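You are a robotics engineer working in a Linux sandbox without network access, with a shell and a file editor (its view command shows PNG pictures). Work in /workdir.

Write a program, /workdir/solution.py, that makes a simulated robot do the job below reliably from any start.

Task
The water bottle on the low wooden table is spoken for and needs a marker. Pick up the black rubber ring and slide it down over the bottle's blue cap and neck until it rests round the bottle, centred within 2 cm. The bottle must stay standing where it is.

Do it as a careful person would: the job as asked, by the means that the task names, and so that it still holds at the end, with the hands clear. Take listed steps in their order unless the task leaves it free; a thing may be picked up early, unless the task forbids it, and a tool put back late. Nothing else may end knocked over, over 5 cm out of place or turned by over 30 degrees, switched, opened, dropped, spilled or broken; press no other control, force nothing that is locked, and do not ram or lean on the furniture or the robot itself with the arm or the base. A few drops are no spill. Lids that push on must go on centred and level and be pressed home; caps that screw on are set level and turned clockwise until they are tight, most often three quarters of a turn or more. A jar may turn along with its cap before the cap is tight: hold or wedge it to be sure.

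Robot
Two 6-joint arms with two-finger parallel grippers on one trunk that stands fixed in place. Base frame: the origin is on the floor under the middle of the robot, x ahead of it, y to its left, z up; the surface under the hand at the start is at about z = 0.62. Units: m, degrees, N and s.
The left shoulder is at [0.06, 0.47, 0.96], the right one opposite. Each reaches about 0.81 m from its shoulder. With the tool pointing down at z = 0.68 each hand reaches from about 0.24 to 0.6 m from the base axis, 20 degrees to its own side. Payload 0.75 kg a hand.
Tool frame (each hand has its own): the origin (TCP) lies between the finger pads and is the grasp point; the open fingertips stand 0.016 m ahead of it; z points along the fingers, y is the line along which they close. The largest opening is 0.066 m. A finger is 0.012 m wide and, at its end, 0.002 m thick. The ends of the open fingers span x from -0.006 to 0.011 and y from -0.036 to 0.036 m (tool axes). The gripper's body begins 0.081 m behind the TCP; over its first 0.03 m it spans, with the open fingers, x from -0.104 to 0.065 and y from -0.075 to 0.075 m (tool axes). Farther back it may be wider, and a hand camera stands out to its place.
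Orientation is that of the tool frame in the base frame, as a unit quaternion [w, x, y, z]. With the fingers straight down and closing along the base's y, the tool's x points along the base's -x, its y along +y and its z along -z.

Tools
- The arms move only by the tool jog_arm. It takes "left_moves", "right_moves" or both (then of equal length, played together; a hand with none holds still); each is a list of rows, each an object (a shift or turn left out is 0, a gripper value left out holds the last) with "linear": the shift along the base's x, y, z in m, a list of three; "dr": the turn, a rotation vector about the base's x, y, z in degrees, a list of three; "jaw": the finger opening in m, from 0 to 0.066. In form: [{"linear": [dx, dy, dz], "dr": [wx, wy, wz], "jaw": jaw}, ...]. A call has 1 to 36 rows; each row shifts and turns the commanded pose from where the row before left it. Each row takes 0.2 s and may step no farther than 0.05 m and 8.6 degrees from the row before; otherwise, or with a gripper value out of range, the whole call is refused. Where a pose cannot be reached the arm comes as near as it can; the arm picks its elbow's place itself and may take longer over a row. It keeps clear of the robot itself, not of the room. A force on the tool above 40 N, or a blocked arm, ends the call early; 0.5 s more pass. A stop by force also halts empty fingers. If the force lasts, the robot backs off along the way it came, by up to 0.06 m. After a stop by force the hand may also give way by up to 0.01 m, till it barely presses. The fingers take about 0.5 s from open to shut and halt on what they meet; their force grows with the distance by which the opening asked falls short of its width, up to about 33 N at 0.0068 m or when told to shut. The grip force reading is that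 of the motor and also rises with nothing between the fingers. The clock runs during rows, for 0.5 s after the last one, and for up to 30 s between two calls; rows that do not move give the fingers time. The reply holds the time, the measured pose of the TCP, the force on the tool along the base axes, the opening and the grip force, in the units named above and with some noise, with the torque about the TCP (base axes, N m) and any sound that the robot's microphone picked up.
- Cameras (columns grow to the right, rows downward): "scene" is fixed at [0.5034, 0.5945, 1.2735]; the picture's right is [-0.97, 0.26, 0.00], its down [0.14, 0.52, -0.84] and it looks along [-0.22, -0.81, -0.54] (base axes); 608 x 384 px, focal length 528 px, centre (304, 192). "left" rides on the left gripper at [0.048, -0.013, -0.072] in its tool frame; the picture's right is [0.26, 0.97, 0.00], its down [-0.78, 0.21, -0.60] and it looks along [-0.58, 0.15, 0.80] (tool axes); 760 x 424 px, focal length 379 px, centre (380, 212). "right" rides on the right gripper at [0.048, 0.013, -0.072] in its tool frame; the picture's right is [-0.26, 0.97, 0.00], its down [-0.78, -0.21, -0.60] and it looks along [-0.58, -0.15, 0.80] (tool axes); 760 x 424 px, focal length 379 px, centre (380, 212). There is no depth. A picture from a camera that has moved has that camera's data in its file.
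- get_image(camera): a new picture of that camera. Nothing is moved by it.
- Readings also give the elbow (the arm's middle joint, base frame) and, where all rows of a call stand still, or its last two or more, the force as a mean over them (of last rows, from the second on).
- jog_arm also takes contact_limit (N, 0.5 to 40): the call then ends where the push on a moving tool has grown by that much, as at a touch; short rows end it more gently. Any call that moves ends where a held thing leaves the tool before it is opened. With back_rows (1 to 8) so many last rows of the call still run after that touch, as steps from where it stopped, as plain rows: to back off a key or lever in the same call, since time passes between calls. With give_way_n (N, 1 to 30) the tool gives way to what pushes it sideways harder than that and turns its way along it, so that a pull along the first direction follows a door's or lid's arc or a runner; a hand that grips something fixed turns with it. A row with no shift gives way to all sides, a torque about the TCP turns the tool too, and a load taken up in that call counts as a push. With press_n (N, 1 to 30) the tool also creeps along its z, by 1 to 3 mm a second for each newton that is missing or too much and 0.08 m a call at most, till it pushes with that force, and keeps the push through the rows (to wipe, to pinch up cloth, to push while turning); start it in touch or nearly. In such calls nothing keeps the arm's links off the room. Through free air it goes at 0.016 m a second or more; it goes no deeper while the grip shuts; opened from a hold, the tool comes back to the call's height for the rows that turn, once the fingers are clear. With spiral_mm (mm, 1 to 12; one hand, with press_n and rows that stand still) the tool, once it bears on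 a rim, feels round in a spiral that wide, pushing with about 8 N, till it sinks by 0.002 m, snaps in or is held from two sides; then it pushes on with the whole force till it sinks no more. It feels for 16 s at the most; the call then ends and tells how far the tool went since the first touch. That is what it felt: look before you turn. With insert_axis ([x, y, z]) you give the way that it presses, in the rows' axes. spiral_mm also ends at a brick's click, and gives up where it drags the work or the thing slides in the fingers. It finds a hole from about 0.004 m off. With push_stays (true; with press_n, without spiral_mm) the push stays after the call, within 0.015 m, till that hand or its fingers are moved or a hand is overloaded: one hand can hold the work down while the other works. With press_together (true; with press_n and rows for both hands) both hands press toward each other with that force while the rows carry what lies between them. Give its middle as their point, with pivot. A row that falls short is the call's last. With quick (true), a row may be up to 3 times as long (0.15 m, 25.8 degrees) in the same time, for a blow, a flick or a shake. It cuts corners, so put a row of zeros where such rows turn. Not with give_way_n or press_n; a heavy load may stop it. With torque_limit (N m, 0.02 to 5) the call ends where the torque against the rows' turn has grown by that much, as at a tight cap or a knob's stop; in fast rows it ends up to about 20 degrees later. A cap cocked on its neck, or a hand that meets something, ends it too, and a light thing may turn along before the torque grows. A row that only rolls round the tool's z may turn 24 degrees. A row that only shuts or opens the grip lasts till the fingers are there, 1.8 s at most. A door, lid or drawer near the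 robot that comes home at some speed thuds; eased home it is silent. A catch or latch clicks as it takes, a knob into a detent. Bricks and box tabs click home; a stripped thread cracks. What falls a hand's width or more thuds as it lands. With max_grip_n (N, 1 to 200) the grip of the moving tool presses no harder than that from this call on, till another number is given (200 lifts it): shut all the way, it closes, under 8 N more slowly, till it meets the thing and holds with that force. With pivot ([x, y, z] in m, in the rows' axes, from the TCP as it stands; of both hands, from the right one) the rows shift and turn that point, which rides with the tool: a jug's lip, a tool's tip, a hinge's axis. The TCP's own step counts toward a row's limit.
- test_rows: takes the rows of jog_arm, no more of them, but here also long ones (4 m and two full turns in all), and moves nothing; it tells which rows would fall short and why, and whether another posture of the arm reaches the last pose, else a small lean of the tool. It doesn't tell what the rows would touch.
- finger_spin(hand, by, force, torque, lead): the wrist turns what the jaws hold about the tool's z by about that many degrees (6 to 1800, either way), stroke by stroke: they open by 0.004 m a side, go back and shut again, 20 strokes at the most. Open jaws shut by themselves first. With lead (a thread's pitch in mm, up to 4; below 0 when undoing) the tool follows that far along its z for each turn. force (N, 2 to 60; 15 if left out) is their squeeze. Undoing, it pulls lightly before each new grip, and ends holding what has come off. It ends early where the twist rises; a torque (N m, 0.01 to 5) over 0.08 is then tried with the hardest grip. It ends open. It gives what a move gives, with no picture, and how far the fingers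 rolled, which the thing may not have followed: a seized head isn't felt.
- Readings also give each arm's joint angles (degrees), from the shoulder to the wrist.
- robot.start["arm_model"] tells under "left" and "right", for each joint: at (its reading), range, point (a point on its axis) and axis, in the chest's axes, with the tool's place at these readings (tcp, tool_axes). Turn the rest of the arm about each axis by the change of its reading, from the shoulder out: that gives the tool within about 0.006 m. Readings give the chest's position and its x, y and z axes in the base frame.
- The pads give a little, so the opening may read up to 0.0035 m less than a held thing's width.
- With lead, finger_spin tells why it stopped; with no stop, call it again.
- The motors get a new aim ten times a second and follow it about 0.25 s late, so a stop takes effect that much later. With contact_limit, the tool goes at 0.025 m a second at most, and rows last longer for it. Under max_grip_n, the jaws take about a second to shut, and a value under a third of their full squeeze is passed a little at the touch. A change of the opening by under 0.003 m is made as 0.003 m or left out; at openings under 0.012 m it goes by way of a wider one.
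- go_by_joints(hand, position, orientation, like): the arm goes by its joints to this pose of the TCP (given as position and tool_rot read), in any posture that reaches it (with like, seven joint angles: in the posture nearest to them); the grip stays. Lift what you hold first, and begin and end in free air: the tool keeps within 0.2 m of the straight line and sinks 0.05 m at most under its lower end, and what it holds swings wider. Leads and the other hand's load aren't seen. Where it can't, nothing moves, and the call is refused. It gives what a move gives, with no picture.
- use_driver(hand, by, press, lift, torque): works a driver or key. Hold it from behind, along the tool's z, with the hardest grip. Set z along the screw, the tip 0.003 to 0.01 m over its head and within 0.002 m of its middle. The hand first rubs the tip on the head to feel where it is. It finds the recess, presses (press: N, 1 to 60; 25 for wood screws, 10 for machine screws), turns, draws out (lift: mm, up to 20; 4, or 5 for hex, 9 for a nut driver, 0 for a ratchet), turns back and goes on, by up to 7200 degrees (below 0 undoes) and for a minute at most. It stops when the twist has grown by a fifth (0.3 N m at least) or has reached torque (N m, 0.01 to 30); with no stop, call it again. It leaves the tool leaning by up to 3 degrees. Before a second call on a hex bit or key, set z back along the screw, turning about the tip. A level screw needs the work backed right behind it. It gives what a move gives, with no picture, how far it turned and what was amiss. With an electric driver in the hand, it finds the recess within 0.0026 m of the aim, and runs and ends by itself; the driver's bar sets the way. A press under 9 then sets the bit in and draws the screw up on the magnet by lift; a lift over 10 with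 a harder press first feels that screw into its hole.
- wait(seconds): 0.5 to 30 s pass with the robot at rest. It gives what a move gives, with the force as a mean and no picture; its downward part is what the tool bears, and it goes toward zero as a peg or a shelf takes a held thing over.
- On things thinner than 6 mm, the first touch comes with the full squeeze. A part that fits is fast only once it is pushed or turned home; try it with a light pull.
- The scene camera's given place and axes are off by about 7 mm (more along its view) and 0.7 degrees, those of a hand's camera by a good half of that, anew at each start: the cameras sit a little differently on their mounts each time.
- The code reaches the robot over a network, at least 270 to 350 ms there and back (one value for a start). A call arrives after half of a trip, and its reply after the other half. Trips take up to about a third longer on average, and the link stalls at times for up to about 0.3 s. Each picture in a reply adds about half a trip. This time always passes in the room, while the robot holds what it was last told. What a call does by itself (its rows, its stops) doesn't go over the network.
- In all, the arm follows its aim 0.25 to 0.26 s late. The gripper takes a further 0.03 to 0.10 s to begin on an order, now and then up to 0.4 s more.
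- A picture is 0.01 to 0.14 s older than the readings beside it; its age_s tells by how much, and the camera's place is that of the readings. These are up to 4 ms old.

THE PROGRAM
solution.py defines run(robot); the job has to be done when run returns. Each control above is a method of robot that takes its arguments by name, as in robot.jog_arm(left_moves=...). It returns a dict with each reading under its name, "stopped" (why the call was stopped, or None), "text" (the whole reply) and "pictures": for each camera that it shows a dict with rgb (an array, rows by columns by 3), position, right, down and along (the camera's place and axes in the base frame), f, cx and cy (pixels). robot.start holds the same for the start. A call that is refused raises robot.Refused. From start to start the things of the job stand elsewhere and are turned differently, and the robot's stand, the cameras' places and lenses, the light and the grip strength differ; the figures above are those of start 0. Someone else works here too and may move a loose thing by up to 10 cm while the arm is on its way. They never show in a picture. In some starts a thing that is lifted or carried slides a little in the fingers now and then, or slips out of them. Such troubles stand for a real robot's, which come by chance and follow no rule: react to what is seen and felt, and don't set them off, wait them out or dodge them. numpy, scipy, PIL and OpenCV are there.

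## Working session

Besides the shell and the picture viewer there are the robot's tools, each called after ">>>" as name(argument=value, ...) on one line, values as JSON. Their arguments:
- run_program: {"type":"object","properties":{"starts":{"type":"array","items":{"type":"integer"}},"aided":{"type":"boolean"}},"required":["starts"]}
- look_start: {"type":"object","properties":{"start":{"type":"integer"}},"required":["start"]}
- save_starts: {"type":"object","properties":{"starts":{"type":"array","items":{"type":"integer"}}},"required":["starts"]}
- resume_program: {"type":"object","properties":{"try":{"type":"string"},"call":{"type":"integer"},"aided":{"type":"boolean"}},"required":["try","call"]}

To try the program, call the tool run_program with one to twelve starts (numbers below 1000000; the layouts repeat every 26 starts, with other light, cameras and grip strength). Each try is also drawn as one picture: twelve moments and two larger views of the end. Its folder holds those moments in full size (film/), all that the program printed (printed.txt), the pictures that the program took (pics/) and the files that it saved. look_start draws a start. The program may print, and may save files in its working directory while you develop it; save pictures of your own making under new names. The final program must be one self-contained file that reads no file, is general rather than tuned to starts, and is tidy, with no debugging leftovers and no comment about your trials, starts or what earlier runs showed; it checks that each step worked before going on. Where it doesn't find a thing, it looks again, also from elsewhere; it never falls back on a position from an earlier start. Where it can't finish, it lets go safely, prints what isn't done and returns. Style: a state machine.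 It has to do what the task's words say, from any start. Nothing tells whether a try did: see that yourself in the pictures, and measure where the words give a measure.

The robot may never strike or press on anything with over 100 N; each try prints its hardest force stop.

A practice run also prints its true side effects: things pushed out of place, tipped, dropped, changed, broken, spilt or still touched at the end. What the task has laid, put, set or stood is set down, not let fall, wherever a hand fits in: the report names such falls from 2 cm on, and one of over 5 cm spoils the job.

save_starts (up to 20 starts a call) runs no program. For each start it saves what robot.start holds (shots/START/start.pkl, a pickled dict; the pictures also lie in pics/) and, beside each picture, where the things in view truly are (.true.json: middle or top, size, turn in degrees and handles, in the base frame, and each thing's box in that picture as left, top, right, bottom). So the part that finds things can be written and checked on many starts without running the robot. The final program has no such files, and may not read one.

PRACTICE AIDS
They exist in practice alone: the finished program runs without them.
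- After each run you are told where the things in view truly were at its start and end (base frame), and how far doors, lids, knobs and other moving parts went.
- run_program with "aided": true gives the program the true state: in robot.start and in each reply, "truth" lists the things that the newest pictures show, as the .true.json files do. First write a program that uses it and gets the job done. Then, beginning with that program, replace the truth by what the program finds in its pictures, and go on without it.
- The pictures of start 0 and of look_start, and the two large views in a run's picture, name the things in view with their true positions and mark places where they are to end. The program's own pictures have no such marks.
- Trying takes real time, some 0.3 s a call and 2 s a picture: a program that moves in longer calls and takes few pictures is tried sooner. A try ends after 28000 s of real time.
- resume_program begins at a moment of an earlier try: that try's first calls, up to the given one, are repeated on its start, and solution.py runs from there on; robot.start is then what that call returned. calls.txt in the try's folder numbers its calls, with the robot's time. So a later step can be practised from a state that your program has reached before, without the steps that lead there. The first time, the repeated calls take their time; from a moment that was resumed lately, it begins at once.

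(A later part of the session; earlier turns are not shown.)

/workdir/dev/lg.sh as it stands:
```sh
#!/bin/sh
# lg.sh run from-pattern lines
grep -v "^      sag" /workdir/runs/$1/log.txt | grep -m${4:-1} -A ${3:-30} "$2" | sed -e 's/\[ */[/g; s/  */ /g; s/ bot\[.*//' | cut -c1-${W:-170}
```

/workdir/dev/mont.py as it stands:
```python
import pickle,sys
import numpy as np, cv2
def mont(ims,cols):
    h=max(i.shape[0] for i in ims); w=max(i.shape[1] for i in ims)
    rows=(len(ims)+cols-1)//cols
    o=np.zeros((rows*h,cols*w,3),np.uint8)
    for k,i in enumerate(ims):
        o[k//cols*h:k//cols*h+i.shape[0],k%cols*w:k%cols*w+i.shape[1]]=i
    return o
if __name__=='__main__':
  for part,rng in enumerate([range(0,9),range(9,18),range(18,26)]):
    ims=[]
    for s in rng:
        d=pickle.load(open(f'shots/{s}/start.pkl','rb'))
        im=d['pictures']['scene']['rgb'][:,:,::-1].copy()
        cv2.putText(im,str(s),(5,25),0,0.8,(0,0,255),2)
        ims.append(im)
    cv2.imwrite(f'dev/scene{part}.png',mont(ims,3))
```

>>> run_program(starts=[31,46,57,72,83,98,109,124,135,150], aided=true)

```text
start 31: the program ran to its end; ended at 182 s after 101 calls; force stops 0; side effects: none; picture: runs/039_start31/film.png
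truly, at the start (base frame, m): rubber sealing ring middle [0.381, -0.137, 0.623], turned -128.0 degrees; water bottle middle [0.462, 0.117, 0.733], turned 171.0 degrees; copper washer middle [0.516, -0.25, 0.622], turned 90.0 degrees
truly, at the end (base frame, m): rubber sealing ring middle [0.462, 0.118, 0.849], turned -135.0 degrees; water bottle middle [0.462, 0.117, 0.733], turned 171.0 degrees; napkin middle [0.399, 0.85, 0.622], its own corners [[0.529, 0.789, 0.621], [0.527, 0.795, 0.622], [0.521, 0.791, 0.623], [0.519, 0.787, 0.624]], 26% lying open
   plan right c9.3 yaw 106 tilt 22.5 spot [0.35 0.03 0.62]
   plan left c0.3 yaw -102 tilt -5.0 spot None
   RELEASE miss [0.08 0.04 0.19] seatings 1 q [-41.08  57.83  43.44  -0.69  84.16  58.6 ]
   SEATED [-0.01  0.57 -2.26] in tool [ 0.32 -0.05  2.31] normal [ 5.99 -0.3 ] q 0.59  ring[0.462, 0.118, 0.849] t4 bot[0.462, 0.117] t0
The ring rests on the cap, 1 mm off the bottle's axis and 6 degrees off level. Its hole is narrower than the cap, so it has not gone down the neck.
end 101 180.9  ring[0.462, 0.118, 0.849] t4 bot[0.462, 0.117] t0

start 46: the program ran to its end; ended at 127 s after 79 calls; force stops 0; side effects: none; picture: runs/039_start46/film.png
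truly, at the start (base frame, m): rubber sealing ring middle [0.288, 0.015, 0.623], turned -98.0 degrees; water bottle middle [0.499, 0.095, 0.733], turned 108.0 degrees; copper washer middle [0.374, -0.25, 0.622], turned 90.0 degrees
truly, at the end (base frame, m): rubber sealing ring middle [0.499, 0.095, 0.849], turned -10.0 degrees; water bottle middle [0.499, 0.095, 0.733], turned 108.0 degrees
   plan left c2.0 yaw -124 tilt 10.0 spot None
   RELEASE miss [-0.12  0.27  1.24] seatings 2 q [-40.09  56.74  45.41  -2.39  68.53  -0.1 ]
   SEATED [ 0.14  0.24 -0.35] in tool [0.08 0.28 0.35] normal [0.   0.94] q 0.97  ring[0.499, 0.095, 0.849] t1 bot[0.499, 0.095] t0
The ring rests on the cap, 0 mm off the bottle's axis and 1 degrees off level. Its hole is narrower than the cap, so it has not gone down the neck.
end 79 126.6  ring[0.499, 0.095, 0.849] t1 bot[0.499, 0.095] t0

start 57: the program ran to its end; ended at 192 s after 117 calls; force stops 0; side effects: none; picture: runs/039_start57/film.png
truly, at the start (base frame, m): rubber sealing ring middle [0.381, -0.137, 0.623], turned -128.0 degrees; water bottle middle [0.462, 0.117, 0.733], turned 171.0 degrees
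truly, at the end (base frame, m): rubber sealing ring middle [0.464, 0.121, 0.848], turned -3.0 degrees; water bottle middle [0.462, 0.117, 0.733], turned 171.0 degrees; napkin middle [0.399, 0.85, 0.622], its own corners [[0.529, 0.79, 0.621], [0.527, 0.796, 0.622], [0.521, 0.791, 0.623], [0.518, 0.787, 0.624]], 26% lying open
   plan right c5.6 yaw 2 tilt 15.0 spot [0.33 0.03 0.62]
   plan left c0.2 yaw -102 tilt 0.0 spot None
   RELEASE miss [0.19 0.08 1.04] seatings 2 q [-39.56  57.02  44.9   -3.78  82.21   0.9 ]
   SEATED [ 1.88  3.85 -1.64] in tool [0.89 4.15 1.75] normal [ 1.68 20.12] q 0.82  ring[0.464, 0.121, 0.848] t21 bot[0.462, 0.117] t0
The ring rests on the cap, 4 mm off the bottle's axis and 21 degrees off level. Its hole is narrower than the cap, so it has not gone down the neck.
end 117 191.4  ring[0.464, 0.121, 0.848] t21 bot[0.462, 0.117] t0

start 72: the program ran to its end; ended at 130 s after 79 calls; force stops 0; side effects: none; picture: runs/039_start72/film.png
truly, at the start (base frame, m): rubber sealing ring middle [0.288, 0.015, 0.623], turned -98.0 degrees; water bottle middle [0.499, 0.095, 0.733], turned 108.0 degrees; copper washer middle [0.374, -0.25, 0.622], turned 90.0 degrees
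truly, at the end (base frame, m): rubber sealing ring middle [0.5, 0.096, 0.848], turned -15.0 degrees; water bottle middle [0.499, 0.095, 0.733], turned 108.0 degrees
   plan left c1.5 yaw -123 tilt 10.0 spot None
   RELEASE miss [0.2  0.18 0.85] seatings 2 q [-39.6   56.97  45.16  -3.7   68.78   2.3 ]
   SEATED [ 1.31  0.98 -1.88] in tool [-0.14  1.59  1.92] normal [-1.55 11.41] q 0.83  ring[0.5, 0.096, 0.848] t12 bot[0.499, 0.095] t0
The ring rests on the cap, 2 mm off the bottle's axis and 12 degrees off level. Its hole is narrower than the cap, so it has not gone down the neck.
end 79 129.8  ring[0.5, 0.096, 0.848] t12 bot[0.499, 0.095] t0

start 83: the program ran to its end; ended at 1381 s after 701 calls; force stops 7, the hardest at 40 N; side effects: none; picture: runs/039_start83/film.png
truly, at the start (base frame, m): rubber sealing ring middle [0.381, -0.137, 0.623], turned -128.0 degrees; water bottle middle [0.462, 0.117, 0.733], turned 171.0 degrees; copper washer middle [0.516, -0.25, 0.622], turned 90.0 degrees
truly, at the end (base frame, m): rubber sealing ring middle [0.309, -0.169, 0.623], turned -147.0 degrees; water bottle middle [0.462, 0.117, 0.733], turned 171.0 degrees
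   plan right c17.5 yaw 93 tilt 35.0 spot None
Setback: the right arm was stopped: stopped in row 3 (right hand): the held thing left the tool; the commanded pose is now the measured one.
   plan right c18.8 yaw 94 tilt 37.5 spot None
Setback: the cap is not under the ring.
Setback: the right arm was stopped: stopped in row 3 (right hand): the force on the tool passed its limit at 40 N (the readings are from after the stop); the commanded po
Setback: the right arm was stopped: stopped in row 4 (right hand): the force on the tool passed its limit at 40 N (the readings are from after the stop); the commanded po
Setback: the right arm was stopped: stopped in row 4 (right hand): the force on the tool passed its limit at 40 N (the readings are from after the stop); the commanded po
   plan right c19.3 yaw 95 tilt 37.5 spot None
Setback: the cap is not where it was.
   plan right c19.0 yaw 96 tilt 37.5 spot None
Setback: the cap is not under the ring.
   plan right c19.3 yaw 96 tilt 37.5 spot None
Setback: the cap is not where it was.
   plan right c19.4 yaw 96 tilt 37.5 spot None
Setback: the cap is not where it was.
   plan right c19.4 yaw 112 tilt 37.5 spot None
Setback: the cap is not where it was.
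   plan right c19.2 yaw 113 tilt 37.5 spot None
Setback: the cap is not where it was.
   plan right c19.4 yaw 112 tilt 37.5 spot None
Setback: the cap is not where it was.
   plan right c19.5 yaw 129 tilt 37.5 spot None
Setback: the cap is not under the ring.
Setback: the right arm was stopped: stopped in row 3 (right hand): the force on the tool passed its limit at 40 N (the readings are from after the stop); the commanded po
Setback: the right arm was stopped: stopped in row 4 (right hand): the force on the tool passed its limit at 40 N (the readings are from after the stop); the commanded po
Setback: the right arm was stopped: stopped in row 4 (right hand): the force on the tool passed its limit at 40 N (the readings are from after the stop); the commanded po
Setback: the right arm was stopped: stopped in row 4 (right hand): the force on the tool passed its limit at 40 N (the readings are from after the stop); the commanded po
Not done: the ring is not on the bottle.
end 701 1381.0  ring[0.309, -0.169, 0.623] t0 bot[0.462, 0.117] t0

start 98: the program ran to its end; ended at 96 s after 55 calls; force stops 0; side effects: none; picture: runs/039_start98/film.png
truly, at the start (base frame, m): rubber sealing ring middle [0.288, 0.015, 0.623], turned -98.0 degrees; water bottle middle [0.499, 0.095, 0.733], turned 108.0 degrees
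truly, at the end (base frame, m): rubber sealing ring middle [0.497, 0.094, 0.848], turned -14.0 degrees; water bottle middle [0.499, 0.095, 0.733], turned 108.0 degrees
   plan left c2.6 yaw -125 tilt 10.0 spot None
   RELEASE miss [-0.23 -0.18 -0.02] seatings 1 q [-39.6   55.22  48.42  -3.9   65.54   2.2 ]
   SEATED [-1.5  -2.1  -2.91] in tool [ 0.18 -2.55  2.93] normal [  2.97 -16.21] q 0.74  ring[0.497, 0.094, 0.848] t17 bot[0.499, 0.095] t0
The ring rests on the cap, 3 mm off the bottle's axis and 17 degrees off level. Its hole is narrower than the cap, so it has not gone down the neck.
end 55 95.7  ring[0.497, 0.094, 0.848] t17 bot[0.499, 0.095] t0

start 109: the program ran to its end; ended at 310 s after 196 calls; force stops 0; side effects: none; picture: runs/039_start109/film.png
truly, at the start (base frame, m): rubber sealing ring middle [0.381, -0.137, 0.623], turned -128.0 degrees; water bottle middle [0.462, 0.117, 0.733], turned 171.0 degrees
truly, at the end (base frame, m): rubber sealing ring middle [0.461, 0.118, 0.849], turned 85.0 degrees; water bottle middle [0.462, 0.117, 0.733], turned 171.0 degrees
   plan right c5.2 yaw 45 tilt 7.5 spot [0.31 0.01 0.62]
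Setback: the right arm was stopped: stopped in row 5 (right hand): the held thing left the tool; the commanded pose is now the measured one.
   plan left c1.1 yaw -77 tilt 10.0 spot None
   RELEASE miss [ 0.17 -0.48  0.8 ] seatings 3 q [-39.5   49.46  58.79  -4.1   66.39   1.9 ]
   SEATED [ 16.58  -9.58 -64.8 ] in tool [-11.94   3.05  66.44] normal [-29.72   6.62] q 0.26  ring[0.454, 0.273, 0.623] t0 bot[0.462, 0.117] t0
Setback: the ring is not on the cap.
   plan left c0.1 yaw -27 tilt 2.5 spot None
   RELEASE miss [-0.42  0.41  1.16] seatings 4 q [-39.61  54.2   49.59  -3.8   77.43   0.8 ]
   SEATED [-1.43  0.77 -1.16] in tool [ 1.59 -0.33  1.17] normal [6.52 0.15] q 0.82  ring[0.461, 0.118, 0.849] t6 bot[0.462, 0.117] t0
The ring rests on the cap, 2 mm off the bottle's axis and 7 degrees off level. Its hole is narrower than the cap, so it has not gone down the neck.
end 196 309.2  ring[0.461, 0.118, 0.849] t6 bot[0.462, 0.117] t0

start 124: the program ran to its end; ended at 105 s after 58 calls; force stops 0; side effects: none; picture: runs/039_start124/film.png
truly, at the start (base frame, m): rubber sealing ring middle [0.288, 0.015, 0.623], turned -98.0 degrees; water bottle middle [0.499, 0.095, 0.733], turned 108.0 degrees
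truly, at the end (base frame, m): rubber sealing ring middle [0.5, 0.095, 0.849], turned -13.0 degrees; water bottle middle [0.499, 0.095, 0.733], turned 108.0 degrees
   plan left c1.9 yaw -124 tilt 12.5 spot None
   RELEASE miss [ 0.4  -0.09  1.01] seatings 1 q [-39.59  53.24  52.18  -3.9   61.28   2.9 ]
   SEATED [ 0.53  0.08 -0.89] in tool [-0.18  0.41  0.94] normal [0.2  1.33] q 0.96  ring[0.5, 0.095, 0.849] t2 bot[0.499, 0.095] t0
The ring rests on the cap, 1 mm off the bottle's axis and 1 degrees off level. Its hole is narrower than the cap, so it has not gone down the neck.
end 58 104.0  ring[0.5, 0.095, 0.849] t2 bot[0.499, 0.095] t0

start 135: the program ran to its end; ended at 193 s after 118 calls; force stops 0; side effects: none; picture: runs/039_start135/film.png
truly, at the start (base frame, m): rubber sealing ring middle [0.381, -0.137, 0.623], turned -128.0 degrees; water bottle middle [0.462, 0.117, 0.733], turned 171.0 degrees
truly, at the end (base frame, m): rubber sealing ring middle [0.462, 0.119, 0.848], turned -93.0 degrees; water bottle middle [0.462, 0.117, 0.733], turned 171.0 degrees; napkin middle [0.399, 0.85, 0.622], its own corners [[0.529, 0.79, 0.621], [0.527, 0.796, 0.622], [0.521, 0.791, 0.623], [0.518, 0.787, 0.624]], 26% lying open
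   plan right c7.4 yaw -1 tilt 17.5 spot [0.37 0.01 0.62]
   plan left c0.9 yaw -11 tilt 7.5 spot None
   RELEASE miss [0.55 0.07 1.08] seatings 2 q [-39.36  50.01  57.43  -4.19  68.57   0.9 ]
   SEATED [-0.13  0.79 -1.4 ] in tool [0.69 0.52 1.36] normal [10.08  6.87] q 0.76  ring[0.462, 0.119, 0.848] t12 bot[0.462, 0.117] t0
The ring rests on the cap, 1 mm off the bottle's axis and 12 degrees off level. Its hole is narrower than the cap, so it has not gone down the neck.
end 118 191.8  ring[0.462, 0.119, 0.848] t12 bot[0.462, 0.117] t0

start 150: the program ran to its end; ended at 130 s after 78 calls; force stops 0; side effects: none; picture: runs/039_start150/film.png
truly, at the start (base frame, m): rubber sealing ring middle [0.288, 0.015, 0.623], turned -98.0 degrees; water bottle middle [0.499, 0.095, 0.733], turned 108.0 degrees; copper washer middle [0.374, -0.25, 0.622], turned 90.0 degrees
truly, at the end (base frame, m): rubber sealing ring middle [0.5, 0.096, 0.849], turned -13.0 degrees; water bottle middle [0.499, 0.095, 0.733], turned 108.0 degrees
   plan left c1.5 yaw -123 tilt 10.0 spot None
   RELEASE miss [-0.28  0.42  0.78] seatings 2 q [-39.7   55.81  47.41  -3.4   66.5    2.3 ]
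   SEATED [ 0.02  0.51 -0.94] in tool [0.43 0.39 0.9 ] normal [0.19 4.15] q 0.96  ring[0.5, 0.096, 0.849] t5 bot[0.499, 0.095] t0
The ring rests on the cap, 1 mm off the bottle's axis and 4 degrees off level. Its hole is narrower than the cap, so it has not gone down the neck.
end 78 128.9  ring[0.5, 0.096, 0.849] t5 bot[0.499, 0.095] t0
```

```bash
cd /workdir; W=230 sh dev/lg.sh 039_start83 "== survey" 150
```

```text
== survey #0 t=0.0 ring[0.381, -0.137, 0.623] t0
 mv #2 l n22 to [286.75 619.85 971.44] err [-3.09 0.14 1.39] dq [0.8 0.16 -0.42 -0.6 1.32 1.3 ] load [-0.8 -0.16 0.42 0.67 -1.24 -1.3 ] F [-8.0, -8.0, -2.6] e1.58 op 65.9
 mv #3 r n18 to [288.78 -617.63 970.63] err [-1.2 2.07 0.6 ] dq [-0.4 0. -0.11 0.89 0.78 -0.6 ] load [0.4 -0. 0.11 -0.9 -0.75 0.6 ] F [-10.6, 7.6, -3.2] e1.57 op 65.9
== search #4 t=10.8 ring[0.381, -0.137, 0.623] t0
 jaw (0.066,) 0.0659 0.1 ring[0.381, -0.137, 0.623] t0
 mv #6 l n25 to [266.56 26.21 1043.81] err [-3.27 -3.77 -6.19] dq [-0.38 0.45 0.49 -0.39 -0.75 -1.1 ] load [-0.46 -0.61 -0.07 0.96 -0.48 -0.44] F [-8.4, 18.4, -9.8] e1.20 op 65.9
== choose #7 t=19.2 ring[0.381, -0.137, 0.623] t0
 plan [370.5 -126. 622.5] [434.87 120.88 845. ] Plan(cost=np.float64(17.462860619652645), side='right', pick=Approach(cost=np.float64(4.21056873682628), yaw=np.float64(92.93007651574368), tilt=np.float64(35.0), top=array([0.37, -0
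== approach #7 t=19.2 ring[0.381, -0.137, 0.623] t0
 mv #8 l n24 to [290.48 621.82 975.48] err [0.39 1.73 5.5 ] dq [0.27 -0.32 -0.78 -0.02 0.67 1. ] load [-0.73 -0.29 0.71 0.9 -1.15 -1.21] F [-8.3, -7.2, -3.6] e1.60 op 65.9
 jaw (0.05,) 0.05 0.0 ring[0.381, -0.137, 0.623] t0
 mv #11 r n44 to [368.4 -174.34 894.24] err [-4.05 -1.43 -5.65] dq [0.13 0.67 -0.09 -0.92 0.98 1.23] load [0.37 -0.61 0.23 -0.04 -1.63 -0.36] F [-12.5, -7.3, 1.8] e1.84 op 50.0
 mv #13 r n11 to [372.3 -174.75 793.62] err [-0.55 -2.04 0.28] dq [-0.17 -0.2 0.14 -0.64 0.17 0.34] load [0.54 -0.41 0.06 0.6 -1.8 -0.7 ] F [1.1, 0.2, 5.8] e1.63 op 50.0
 mv #15 r n15 to [368.64 -176.2 661.82] err [-4.16 -3.25 -1.08] dq [0.27 -0.4 0.69 -1.29 -0.84 1.14] load [0.27 -0.01 -0.62 1.89 -0.96 -1.55] F [-7.8, -5.7, 9.3] e1.81 op 50.0
 ring #17 [-0.33 -29.98 152.33] base [369.94 -131.52 627.83] n [-1.72 -0.49] sh 0.000 sl 0.0 q 0.98 ring[0.381, -0.137, 0.623] t0
 offset [-5.23 3.69 0.44]
== close_in #17 t=47.0 ring[0.381, -0.137, 0.623] t0
 step [-2.23 36.17 -23.63]
 mv #18 r n7 to [365.88 -141.13 637.54] err [-0.14 -1.07 -0.77] dq [-0.2 0.13 -0.28 -1.52 0.18 1.58] load [0.47 -0.14 -0.35 3.41 -1.08 -3.13] F [-7.9, -6.5, 10.3] e1.70 op 50.0
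 ring #19 [-7.21 -17.5 112.29] base [372.73 -130.69 627.95] n [-0.29 -0.02] sh 0.000 sl -0.0 q 0.95 ring[0.381, -0.137, 0.623] t0
 step [3.82 14.41 -9.16]
 mv #20 r n3 to [369.06 -128. 626.95] err [-0.66 -1.28 -1.41] dq [-0.03 0.12 0.24 0.76 -0.1 -0.83] load [0.5 -0.27 -0.58 2.65 -0.98 -2.21] F [-8.4, -7.1, 11.0] e1.60 op 50.0
 ring #21 [-5.99 -12. 96.2 ] base [373.76 -130.71 628.25] n [-0.01 0.15] sh 0.000 sl 0.0 q 0.94 ring[0.381, -0.137, 0.623] t0
 step [1.53 6.57 -2.82]
 mv #22 r n1 to [369.46 -122.81 624.68] err [-0.06 0.92 0.52] dq [0.09 -0.04 -0.07 -0.11 0.01 0.2 ] load [0.41 -0.22 -0.51 2.76 -0.99 -2.41] F [-9.4, -7.0, 10.8] e1.60 op 50.0
 ring #23 [-6.91 -11.31 90.24] base [374.52 -130.98 628.38] n [-0.03 0.03] sh 0.000 sl 0.0 q 0.93 ring[0.381, -0.137, 0.623] t0
 step [1.81 1.46 -0.72]
 mv #24 r n1 to [369.97 -122. 623.99] err [-0.62 -0.12 0.02] dq [0.03 -0.04 0.12 0.11 0.01 -0.2 ] load [0.37 -0.19 -0.63 2.66 -1.01 -2.21] F [-9.2, -7.4, 12.3] e1.60 op 50.0
 ring #25 [-6.09 -10.99 89.2 ] base [374.51 -131.17 628.26] n [-0. 0.05] sh 0.000 sl 0.0 q 0.93 ring[0.381, -0.137, 0.623] t0
 step [1.29 0.46 -0.14]
 mv #26 r n1 to [371.35 -121.66 623.91] err [0.44 0.02 0.04] dq [0.02 -0.02 0.06 0.48 -0.11 -0.2 ] load [0.35 -0.17 -0.69 2.18 -0.9 -2.01] F [-9.7, -7.7, 12.7] e1.59 op 50.2
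 ring #27 [-5.1 -11.38 88.58] base [374.57 -131.29 628.33] n [-0.03 -0.02] sh 0.000 sl 0.0 q 0.94 ring[0.381, -0.137, 0.623] t0
== grip #27 t=58.5 ring[0.381, -0.137, 0.623] t0
 jaw (0.0265,) 0.0269 2.1 ring[0.38, -0.136, 0.623] t0
 ring #29 [-5.23 -11.39 87.9 ] base [373.86 -130.7 628.32] n [0.01 0.05] sh 0.247 sl -1.2 q 0.79 ring[0.38, -0.136, 0.623] t0
== lift #29 t=61.2 ring[0.38, -0.136, 0.623] t0
Setback: the right arm was stopped: stopped in row 3 (right hand): the held thing left the tool; the commanded pose is now the measured one.
== recover #31 t=63.8 ring[0.382, -0.139, 0.625] t1
 ring #32 [-5.19 -11.28 87.27] base [375.01 -134.54 630.84] n [0.28 0.5 ] sh 0.252 sl -1.0 q 0.84 ring[0.382, -0.139, 0.625] t1
== lift #32 t=63.8 ring[0.382, -0.139, 0.625] t1
 mv #34 r n7 to [368.43 -166.54 659.26] err [0.79 2.37 -4.24] dq [0.2 0.94 -0.76 0.61 0.08 -0.52] load [-0.2 -0.94 0.76 -0.61 -0.15 0.47] F [8.5, 7.0, -14.8] e1.55 op 26.7
 mv #35 r n26 to [368.43 -170.97 896.7 ] err [0.69 -1.93 -3.25] dq [-0.07 0.13 0.39 -0.2 -0.67 0.07] load [-0.11 -1.07 0.37 -0.3 0.41 0.24] F [-2.4, 0.5, -11.0] e1.73 op 26.7
 ring #36 [-5.19 -11.27 87.33] base [371.56 -181.85 901.75] n [0.29 1.29] sh 0.252 sl -0.9 q 0.93 ring[0.375, -0.178, 0.9] t2
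== carry #36 t=73.5 ring[0.375, -0.178, 0.9] t2
 mv #38 r n22 to [409.59 90.07 888.84] err [3.78 -0.71 -5.43] dq [-0.01 1.19 -1.51 -1.51 1.36 0.35] load [-0.11 -2.26 1.88 1.2 -0.95 -0.11] F [-13.6, -24.0, -1.7] e1.13 op 26.7
 ring #39 [-5.2 -11.3 87.31] base [405.98 79.72 893.92] n [0.34 2.01] sh 0.252 sl -0.7 q 0.87 ring[0.408, 0.084, 0.89] t3
 CAP #39 [-24.3 -31.81 159.81] base [458.34 114.07 847.87] n [-0.83 -2.13] sh 0.110 sl 6.3 q 0.17 ring[0.408, 0.084, 0.89] t3
 mv #40 r n4 to [467.3 92.09 893.94] err [1.58 0.99 -0.43] dq [0.05 0.67 -1.24 -0.54 0.68 1.03] load [-0.16 -2.92 3.12 1.74 -1.63 -1.14] F [-21.7, -27.2, -2.7] e0.38 op 26.7
 ring #41 [-5.2 -11.31 87.35] base [463.88 81.58 898.72] n [0.99 0.52] sh 0.252 sl -0.9 q 0.90 ring[0.466, 0.086, 0.896] t5
 CAP #41 [9.72 -58.67 121.02] base [458.9 109.15 845.67] n [-1.35 4.1 ] sh 0.027 sl 1.6 q 0.39 ring[0.466, 0.086, 0.896] t5
== choose_spot #41 t=82.5 ring[0.466, 0.086, 0.896] t5
== set_down #42 t=82.5 ring[0.466, 0.086, 0.896] t5
 mv #43 r n19 to [365.54 -169.27 904.76] err [-3.15 -0.77 4.56] dq [-0.09 -1.75 2.16 2.33 -1.92 -1.72] load [-0.06 -1.17 0.96 -0.6 0.29 0.59] F [13.7, 10.0, -4.2] e1.75 op 26.7
 mv #45 r n9 to [366.42 -168.23 795.39] err [-1.86 0.62 1.79] dq [0.12 -0.39 0.34 0.41 0.06 -0.21] load [-0.19 -0.78 0.63 -1. 0.23 0.8 ] F [4.7, 1.3, 5.7] e1.61 op 26.7
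 mv #47 r n16 to [364.87 -171. 664.25] err [-3.26 -2.07 0.77] dq [-0.15 -0.3 0.56 -0.57 0.36 0.56] load [-0.05 -0.48 0.07 -0.43 -0.12 0.54] F [-10.8, -5.7, 10.3] e1.38 op 26.7
 step [0.4 48.69 -16.31]
 mv #49 r n7 to [364.6 -123.1 646.65] err [-0.63 -0.77 -1.28] dq [-0.05 0.16 0.04 0.14 0.04 -0.06] load [0. -0.64 0.03 -0.6 -0.04 0.31] F [-8.6, -7.8, 10.8] e1.11 op 26.7
 step [0.67 0.79 -13.71]
 mv #50 r n3 to [364.58 -121.97 633.03] err [-0.62 0.34 0.1 ] dq [0.02 0.01 -0.11 -0.7 0.16 0.54] load [-0.04 -0.65 0.14 0.1 -0.06 -0.23] F [-7.3, -7.4, 10.5] e1.11 op 26.7
 step [0.69 -0.34 -6.09]
 mv #51 r n1 to [364.24 -123.53 627.13] err [0.2 -0.52 0.19] dq [-0.08 -0.05 0.17 0.61 0. -0.9 ] load [0.04 -0.6 -0.03 -0.52 -0.06 0.67] F [-9.7, -6.8, 11.3] e1.11 op 26.7
 step [1.03 1.22 -1.19]
 mv #52 r n1 to [364.47 -122.42 625.64] err [-0.32 0.41 -0.3 ] dq [0.11 0.03 0.07 0.6 -0.13 -0.4 ] load [-0.07 -0.63 -0.1 -1.12 0.07 1.07] F [-8.5, -7.8, 11.1] e1.10 op 26.7
 jaw (0.05,) 0.0498 0.0 ring[0.374, -0.139, 0.623] t0
 mv #55 r n8 to [369.38 -168.1 662.73] err [1.05 0.84 -0.74] dq [0.08 0.19 -0.36 -0.38 -0.11 0.06] load [-0.16 -0.82 0.26 -1.34 0.09 1.51] F [10.1, 6.9, -14.6] e1.33 op 49.8
 mv #56 r n25 to [371.75 -171.63 897.29] err [3.44 -2.58 -2.65] dq [-0.38 0.52 -0.38 -0.66 0.07 0.48] load [0.22 -1.34 0.64 -0.58 -0.12 0.89] F [-1.2, 0.3, -9.9] e1.87 op 49.8
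== survey #56 t=115.2 ring[0.374, -0.139, 0.623] t0
 mv #59 r n43 to [290.23 -614.12 972.29] err [0.42 6.26 2.29] dq [2.25 -0.72 0.33 -1.5 0.45 2.32] load [-2.03 -0.62 0.31 1.02 -0.63 -1.55] F [-12.0, 7.0, -7.6] e1.57 op 49.8
== search #60 t=126.5 ring[0.374, -0.139, 0.623] t0
 jaw (0.066,) 0.0659 0.0 ring[0.374, -0.139, 0.623] t0
 mv #62 l n24 to [266.59 25.75 1044.21] err [-3.26 -4.38 -5.79] dq [-0.52 0.97 -0.44 -0.1 0.11 -1. ] load [-0.22 -1.29 1.18 0.98 -1.29 -0.37] F [-7.9, 18.4, -10.0] e1.16 op 65.9
== choose #63 t=134.7 ring[0.374, -0.139, 0.623] t0
 plan [359.27 -125.31 622.94] [435.27 120.89 845. ] Plan(cost=np.float64(18.800319732561817), side='right', pick=Approach(cost=np.float64(6.009225226838697), yaw=np.float64(94.03466484334328), tilt=np.float64(37.5), top=array([0.3
== approach #63 t=134.7 ring[0.374, -0.139, 0.623] t0
 mv #64 l n24 to [285.64 618.99 973.16] err [-4.5 -1.16 3.19] dq [0.26 -1.46 0.75 0.08 0.01 1. ] load [-0.47 0.17 0.43 0.83 -1.3 -1.2 ] F [-6.5, -5.6, -1.2] e1.53 op 65.9
 jaw (0.05,) 0.0498 0.2 ring[0.374, -0.139, 0.623] t0
 mv #67 r n45 to [375.9 -180.54 899.99] err [12.79 -7.14 -0.12] dq [-1.92 0.45 -0.23 1.29 -0.73 -1.54] load [-0.06 -1.07 0.57 -0.39 0.14 0.18] F [-9.2, -7.5, 2.0] e1.74 op 49.8
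 mv #69 r n11 to [363.21 -171.61 794.92] err [0.47 1.94 2.26] dq [0.19 -0.23 -0.11 0.18 -0.03 -0.05] load [-0.24 -0.84 0.66 -0.56 0.17 0.23] F [0.2, 0.2, 5.4] e1.52 op 49.8
 mv #71 r n16 to [359.65 -175.34 662.89] err [-2.92 -1.74 1.47] dq [-0.14 -0.39 0.68 -0.04 0.32 0.06] load [-0.08 -0.45 -0.02 -0.52 -0.11 0.45] F [-9.9, -4.8, 10.4] e1.64 op 49.8
 ring #73 [-1.07 -29.88 151.84] base [360.93 -129.03 631.9 ] n [0.73 -4.57] sh 0.000 sl -0.0 q 0.97 ring[0.374, -0.139, 0.623] t0
 offset [-6.36 5.87 1.22]
== close_in #73 t=162.8 ring[0.374, -0.139, 0.623] t0
 step [-0.3 33.52 -23.83]
 mv #74 r n6 to [360.45 -143.44 639.19] err [0.95 -0.82 -0.07] dq [-0.22 0.06 -0.09 -0.26 0.14 -0.02] load [0.14 -0.51 0.08 -0.26 -0.25 0.47] F [-8.6, -6.2, 10.8] e1.00 op 49.8
 ring #75 [-5.89 -19.98 111.94] base [365.18 -133.27 628.03] n [-0.29 -0. ] sh 0.000 sl 0.0 q 0.95 ring[0.374, -0.139, 0.623] t0
 step [1.72 13.09 -9.8 ]
 mv #76 r n3 to [361.54 -129.71 627.97] err [-0.58 0.68 -1.38] dq [0.18 0.2 -0.16 0.07 -0.16 0.14] load [-0.04 -0.71 0.23 -0.33 -0.08 0.17] F [-8.5, -6.4, 11.5] e1.07 op 49.8
 ring #77 [-6.43 -12.79 95.83] base [366.56 -133.03 628.31] n [-0.01 0.03] sh 0.000 sl -0.0 q 0.94 ring[0.374, -0.139, 0.623] t0
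 step [1.67 5.65 -3.15]
 mv #78 r n1 to [363.46 -126.18 625.67] err [1.38 -0.01 0.85] dq [-0.08 -0.12 -0.11 -0.29 -0.1 0.2 ] load [0.04 -0.59 0.34 -0.04 0.02 -0.03] F [-8.9, -6.7, 11.1] e1.09 op 49.8
 ring #79 [-5.16 -11.96 91.43] base [366.84 -133.46 628.58] n [0.02 0.04] sh 0.000 sl 0.0 q 0.91 ring[0.374, -0.139, 0.623] t0
 step [-0.05 2.37 -1.13]
 mv #80 r n1 to [362.64 -124.96 624.46] err [-0.53 -0.29 -0.08] dq [-0. -0.02 0.07 -0.11 0.02 0.1 ] load [0.04 -0.58 0.27 0.07 0. -0.13] F [-7.4, -7.3, 11.7] e1.10 op 49.8
 ring #81 [-5.8 -10.83 89.77] base [367.09 -133.28 628.42] n [-0.07 0.01] sh 0.000 sl 0.0 q 0.89 ring[0.374, -0.139, 0.623] t0
 step [0.98 1.33 -0.08]
 mv #82 r n1 to [363.74 -124.45 624.28] err [0.45 -0.4 -0.11] dq [-0.07 0.01 -0.03 -0.11 -0.03 0.2 ] load [0.11 -0.59 0.31 0.18 0.03 -0.33] F [-9.5, -6.4, 11.4] e1.12 op 49.8
 ring #83 [-5.13 -11.26 88.92] base [367.29 -133.19 628.49] n [0.02 0.06] sh 0.000 sl 0.0 q 0.88 ring[0.374, -0.139, 0.623] t0
== grip #83 t=174.1 ring[0.374, -0.139, 0.623] t0
 jaw (0.0265,) 0.025 2.9 ring[0.374, -0.139, 0.623] t0
 ring #85 [-5.17 -11.4 87.82] base [366.71 -133.37 628.46] n [-0.01 0.07] sh 0.302 sl -1.7 q 0.79 ring[0.374, -0.139, 0.623] t0
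== lift #85 t=176.7 ring[0.374, -0.139, 0.623] t0
 mv #87 r n8 to [363.72 -169.89 661.81] err [2.12 1.48 -0.42] dq [-0.01 0.28 -0.44 0.31 0.14 -0.14] load [-0.01 -0.93 0.89 -0.14 -0.28 0.17] F [9.0, 6.7, -14.7] e0.96 op 25.0
 mv #88 r n26 to [362.19 -172.16 897.07] err [0.62 -0.72 -2.93] dq [-0.11 0.3 0.26 0.4 -0.44 -0.36] load [0.08 -1.23 0.63 -0.41 0.05 0.36] F [-2.0, -0.6, -11.0] e1.63 op 25.0
 ring #89 [-5.13 -11.26 87.76] base [365.43 -182.52 901.1 ] n [0.4 0.35] sh 0.302 sl -1.1 q 0.91 ring[0.369, -0.18, 0.9] t3
== carry #89 t=186.9 ring[0.369, -0.18, 0.9] t3
 mv #91 r n24 to [412.86 88.08 889.17] err [3.55 -0.12 -5.35] dq [0.05 1.17 -1.46 -1.8 1.27 0.95] load [0.03 -2.4 2.09 1.39 -1.22 -0.59] F [-12.6, -22.9, -0.1] e1.31 op 25.0
 ring #92 [-5.14 -11.3 87.76] base [408.92 77.9 893.87] n [-0.09 1.43] sh 0.302 sl -1.1 q 0.91 ring[0.412, 0.082, 0.89] t4
 CAP #92 [-18.89 -35.9 152.88] base [452.92 111.46 849.46] n [-1.44 -1.11] sh 0.130 sl 7.5 q 0.18 ring[0.412, 0.082, 0.89] t4
 CAP #92 [-19.64 -34.51 154.97] base [455.21 112.6 850.06] n [-1.4 2.65] sh 0.024 sl 1.3 q 0.41 ring[0.412, 0.082, 0.89] t4
== lower #92 t=193.8 ring[0.412, 0.082, 0.89] t4
 ring #93 [-5.13 -11.29 87.69] base [408.64 78.31 893.72] n [1.32 -1.2 ] sh 0.302 sl -1.0 q 0.91 ring[0.412, 0.082, 0.89] t4
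 CAP #93 [-19.98 -34.98 156.33] base [454.85 115.77 849.53] n [-0.38 1.34] sh 0.023 sl 1.3 q 0.44 ring[0.412, 0.082, 0.89] t4
 mv #94 r n6 to [436.15 117.7 871.63] err [-0.55 2.86 -0.23] dq [0.14 0.58 -1.05 0.17 0.36 -0.44] load [-0.11 -2.98 3.14 1.36 -1.57 -0.29] F [-16.8, -29.1, -1.4] e0.49 op 25.0
 ring #95 [-5.14 -11.3 87.75] base [432.8 107.04 875.98] n [-0.13 -0.02] sh 0.302 sl -0.9 q 0.91 ring[0.436, 0.11, 0.872] t1
 CAP #95 [-21.45 -27.24 117.15] base [458.33 115.42 850.24] n [0.3 0.85] sh 0.004 sl 0.2 q 0.55 ring[0.436, 0.11, 0.872] t1
== sight #95 t=197.6 ring[0.436, 0.11, 0.872] t1
 mv #96 r n6 to [428.12 82.83 857.35] err [0.67 -2.42 -4.24] dq [-0.22 -0.05 0.94 0.16 -0.93 -0.27] load [0.11 -2.94 2.19 1.2 -0.65 -0.19] F [16.2, 24.8, -4.8] e1.28 op 25.0
 mv #97 r n2 to [424.75 82.88 856.95] err [-2.63 -2.21 -4.54] dq [0.15 -0.07 0.76 -0.35 -0. 0.43] load [-0.04 -2.87 1.43 1.55 -0.65 -0.89] F [-9.5, -16.9, -2.1] e1.27 op 25.0
 mv #98 r n2 to [428.76 85.86 864.96] err [1.36 0.56 3.37] dq [-0.19 -0.03 -0.61 0.76 0.53 -0.67] load [0.14 -2.85 2.04 0.78 -1.18 -0.22] F [-10.3, -15.4, -0.8] e1.21 op 25.0
 ring #99 [-5.14 -11.31 87.76] base [425.51 75.26 868.86] n [-0.23 -1.04] sh 0.302 sl -0.9 q 0.86 ring[0.429, 0.077, 0.865] t1
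 CAP #99 [-0.43 -16.82 142.83] base [455.41 118.03 849.83] n [-0. 0.] sh 0.043 sl 2.5 q 0.16 ring[0.429, 0.077, 0.865] t1
 mv #100 r n6 to [447.06 118.85 867.67] err [0.37 2.96 5.72] dq [0.18 -0.08 -0.62 -0.39 -0.1 0.52] load [-0.05 -2.77 2.66 1.13 -1.08 -0.66] F [-18.4, -30.3, -0.8] e0.39 op 25.0
 mv #101 r n2 to [447.97 116.75 864.7 ] err [1.35 0.94 2.83] dq [-0.03 0.08 -0.56 -0.09 0.15 0.12] load [-0.01 -2.85 3.22 1.23 -1.33 -0.77] F [-4.6, -4.1, 4.5] e0.39 op 25.0
 mv #102 r n2 to [445.59 115.68 860.92] err [-0.93 -0.05 -0.88] dq [0.06 0.01 0.07 0.01 0.1 -0.08] load [-0.08 -2.86 3.15 1.13 -1.43 -0.57] F [15.1, 22.5, -1.5] e0.42 op 25.0
 ring #103 [-5.14 -11.3 87.77] base [442.21 105.17 864.6 ] n [-0.41 -0.64] sh 0.302 sl -0.9 q 0.83 ring[0.445, 0.108, 0.861] t1
 CAP #103 [-11.66 -19.73 108.88] base [457.79 115.28 849.95] n [-0. -0.] sh 0.009 sl 0.5 q 0.43 ring[0.445, 0.108, 0.861] t1
 sighted [457.79 115.28 854.25]
== centre #103 t=209.6 ring[0.445, 0.108, 0.861] t1
 mv #104 r n1 to [456.12 121.62 858.91] err [-0.79 -1.45 -2.25] dq [-0.04 -0.04 0.3 0.2 0.24 -0.5 ] load [-0.03 -2.82 2.86 0.93 -1.67 -0.07] F [-17.7, -27.8, 1.2] e0.23 op 25.0
 mv #105 r n1 to [461.99 125.38 859.45] err [1.79 0.18 0.37] dq [-0.12 0.22 -0.4 0.01 -0.03 0. ] load [0.08 -3.04 3.26 0.91 -1.63 -0.07] F [-15.9, -24.3, 1.7] e0.13 op 25.0
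 mv #106 r n1 to [460.5 126.99 856.76] err [-1.25 0.96 0.76] dq [0.18 -0.18 0.31 -0.31 -0.31 0.4 ] load [-0.1 -2.86 2.95 1.23 -1.32 -0.47] F [-13.5, -21.6, 2.2] e0.13 op 25.0
 mv #107 r n1 to [464.2 126.62 860.59] err [2.74 -0.17 3.06] dq [-0.27 0.32 -1.2 0.49 0.8 -0.7 ] load [0.17 -3.17 4.15 0.74 -2.12 0.23] F [-13.6, -19.3, -1.3] e0.07 op 25.0
 mv #108 r n1 to [460.86 126.54 855.14] err [-1.67 -0.06 -3.48] dq [0.17 -0.1 0.83 -0.38 -0.61 0.6 ] load [0. -3.08 3.32 1.12 -1.5 -0.37] F [13.8, 18.6, 1.7] e0.12 op 25.0
 mv #109 r n1 to [462.09 126.79 855.98] err [0.59 0.26 0.19] dq [-0.05 0.03 -0.01 0.1 -0.21 -0.2 ] load [0.05 -3.1 3.34 1.02 -1.29 -0.17] F [0.0, 1.0, -0.8] e0.11 op 25.0
 mv #110 r n1 to [461.75 125.7 854.92] err [0.01 -0.68 -0.04] dq [-0.02 0.02 -0.14 -0. 0.38 -0.1 ] load [0.07 -3.12 3.48 1.02 -1.67 -0.07] F [-5.0, -7.4, -1.0] e0.11 op 25.0
 mv #111 r n1 to [461.9 126.7 855.97] err [0.13 0.39 0.05] dq [-0. -0.05 0.17 0.01 -0.34 0. ] load [0.04 -3.08 3.31 1.02 -1.33 -0.07] F [-1.5, -2.3, -0.4] e0.11 op 25.0
== seat_ring #111 t=221.2 ring[0.462, 0.119, 0.856] t3
 mv #112 r n1 to [461.64 125.84 853.12] err [0.08 -0.37 1.17] dq [-0.04 -0.16 0.08 0.09 0.09 0. ] load [0.08 -2.92 3.23 0.93 -1.43 -0.07] F [-14.8, -24.3, 0.7] e0.12 op 25.0
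 mv #113 r n1 to [461.19 125.02 849.76] err [-0.33 -0.59 -2.12] dq [0.02 0.19 -0.1 -0.1 0.27 -0. ] load [0.06 -3.11 3.33 1.02 -1.69 -0.07] F [-19.6, -30.8, 2.1] e0.11 op 25.0
Setback: the cap is not under the ring.
== recover #114 t=224.0 ring[0.461, 0.117, 0.85] t1
 ring #115 [-5.13 -11.28 87.78] base [457.55 114.66 853.52] n [-0.82 -1.1 ] sh 0.302 sl -1.1 q 0.49 ring[0.461, 0.117, 0.85] t1
 ring #115 [-5.11 -11.24 87.53] base [457.38 114.5 853.62] n [-0.74 -0.98] sh 0.302 sl -0.9 q 0.49 ring[0.461, 0.117, 0.85] t1
 ring #115 [-5.37 -12.4 77.06] base [450.5 106.63 854.98] n [-5.37 -8.29] sh 0.302 sl -0.9 q 0.36 ring[0.461, 0.117, 0.85] t1
 ring #115 [-1.66 -9.18 83.42] base [452.85 114.01 857.12] n [4.1 6.68] sh 0.302 sl -0.9 q 0.34 ring[0.461, 0.117, 0.85] t1
 ring #115 [-5.36 -12.38 76.99] base [450.46 106.58 855.02] n [-5.39 -8.19] sh 0.302 sl -0.9 q 0.36 ring[0.461, 0.117, 0.85] t1
 ring #115 [-2.23 -13.73 118.87] base [474.8 139.06 844.15] n [17.89 28.3 ] sh 0.302 sl -0.9 q 0.40 ring[0.461, 0.117, 0.85] t1
== lift #115 t=224.0 ring[0.461, 0.117, 0.85] t1
 mv #116 r n7 to [461.99 126.55 890.98] err [0.9 1.61 -8.94] dq [-0.02 1.74 -1.93 0.17 0.72 0.05] load [0.08 -4.83 5.26 0.81 -2.41 0.08] F [6.1, 8.7, -6.2] e-0.26 op 25.0
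 ring #117 [-5.14 -11.29 87.72] base [458.4 115.86 894.91] n [-0.37 -0.71] sh 0.302 sl -0.9 q 0.90 ring[0.461, 0.119, 0.891] t1
== carry #117 t=228.2 ring[0.461, 0.119, 0.891] t1
```

View /workdir/runs/039_start83/film.png

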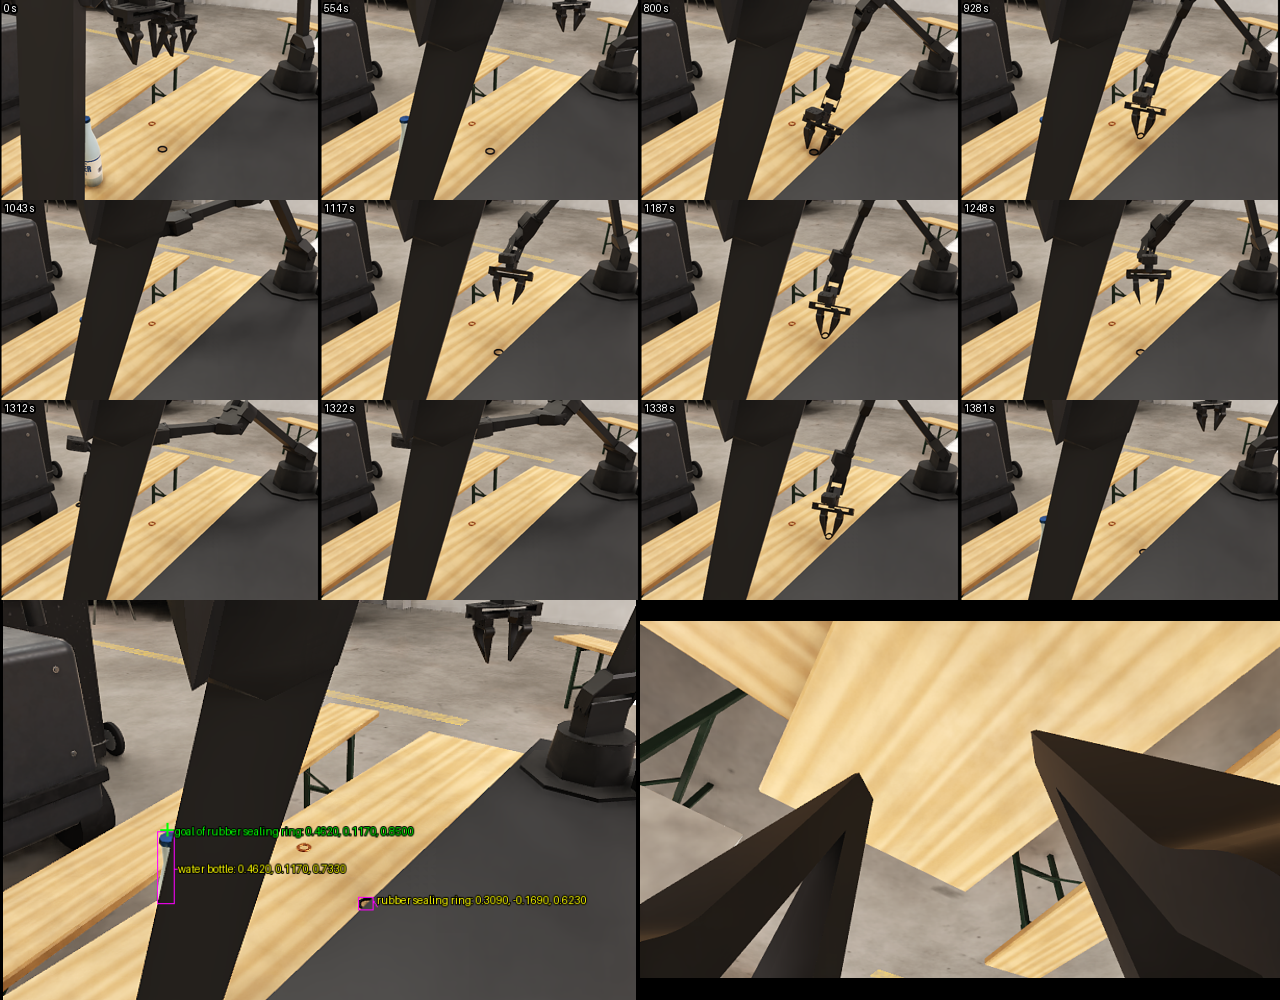

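```bash
cd /workdir; cat dev/pic.py dev/m.py; ls runs/039_start83/pics | head -20; python3 dev/pic.py 039_start83 4 7 39 99 103 114
```

```text
import json,glob
import numpy as np
from PIL import Image
def load(f):
    d=dict(json.load(open(f.replace('.png','.json')))); d['rgb']=np.array(Image.open(f))[...,:3]; return d
def pics(run):
    fs=[f for f in sorted(glob.glob(f'/workdir/runs/{run}/pics/*.png')) if '/000_' not in f]
    ns=[int(l.split()[0]) for l in open(f'/workdir/runs/{run}/calls.txt') if 'get_image' in l]
    assert len(fs)==len(ns),(len(fs),len(ns))
    return dict(zip(ns,fs))
if __name__=='__main__':
    import sys; P=pics(sys.argv[1]); print(' '.join(P[int(n)] for n in sys.argv[2:]))
import sys,cv2
sys.path.insert(0,'/workdir/dev')
from mont import mont
cols=int(sys.argv[1]); ims=[]
for f in sys.argv[2:]:
    im=cv2.imread(f); cv2.putText(im,'/'.join(f.split('/')[-3::2]),(5,im.shape[0]-8),0,0.55,(0,255,255),1); ims.append(im)
cv2.imwrite('/workdir/dev/m.png',mont(ims,cols))
000_left.json
000_left.png
000_right.json
000_right.png
000_scene.json
000_scene.png
001_scene.json
001_scene.png
005_scene.json
005_scene.png
009_left.json
009_left.png
016_scene.json
016_scene.png
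018_scene.json
018_scene.png
020_scene.json
020_scene.png
021_right.json
021_right.png
/workdir/runs/039_start83/pics/005_scene.png /workdir/runs/039_start83/pics/009_left.png /workdir/runs/039_start83/pics/047_right.png /workdir/runs/039_start83/pics/117_right.png /workdir/runs/039_start83/pics/122_right.png /workdir/runs/039_start83/pics/134_right.png
```

```bash
cd /workdir; python3 dev/m.py 2 $(python3 dev/pic.py 039_start83 4 7 39 99 103 114)
```

```text
(no output)
```

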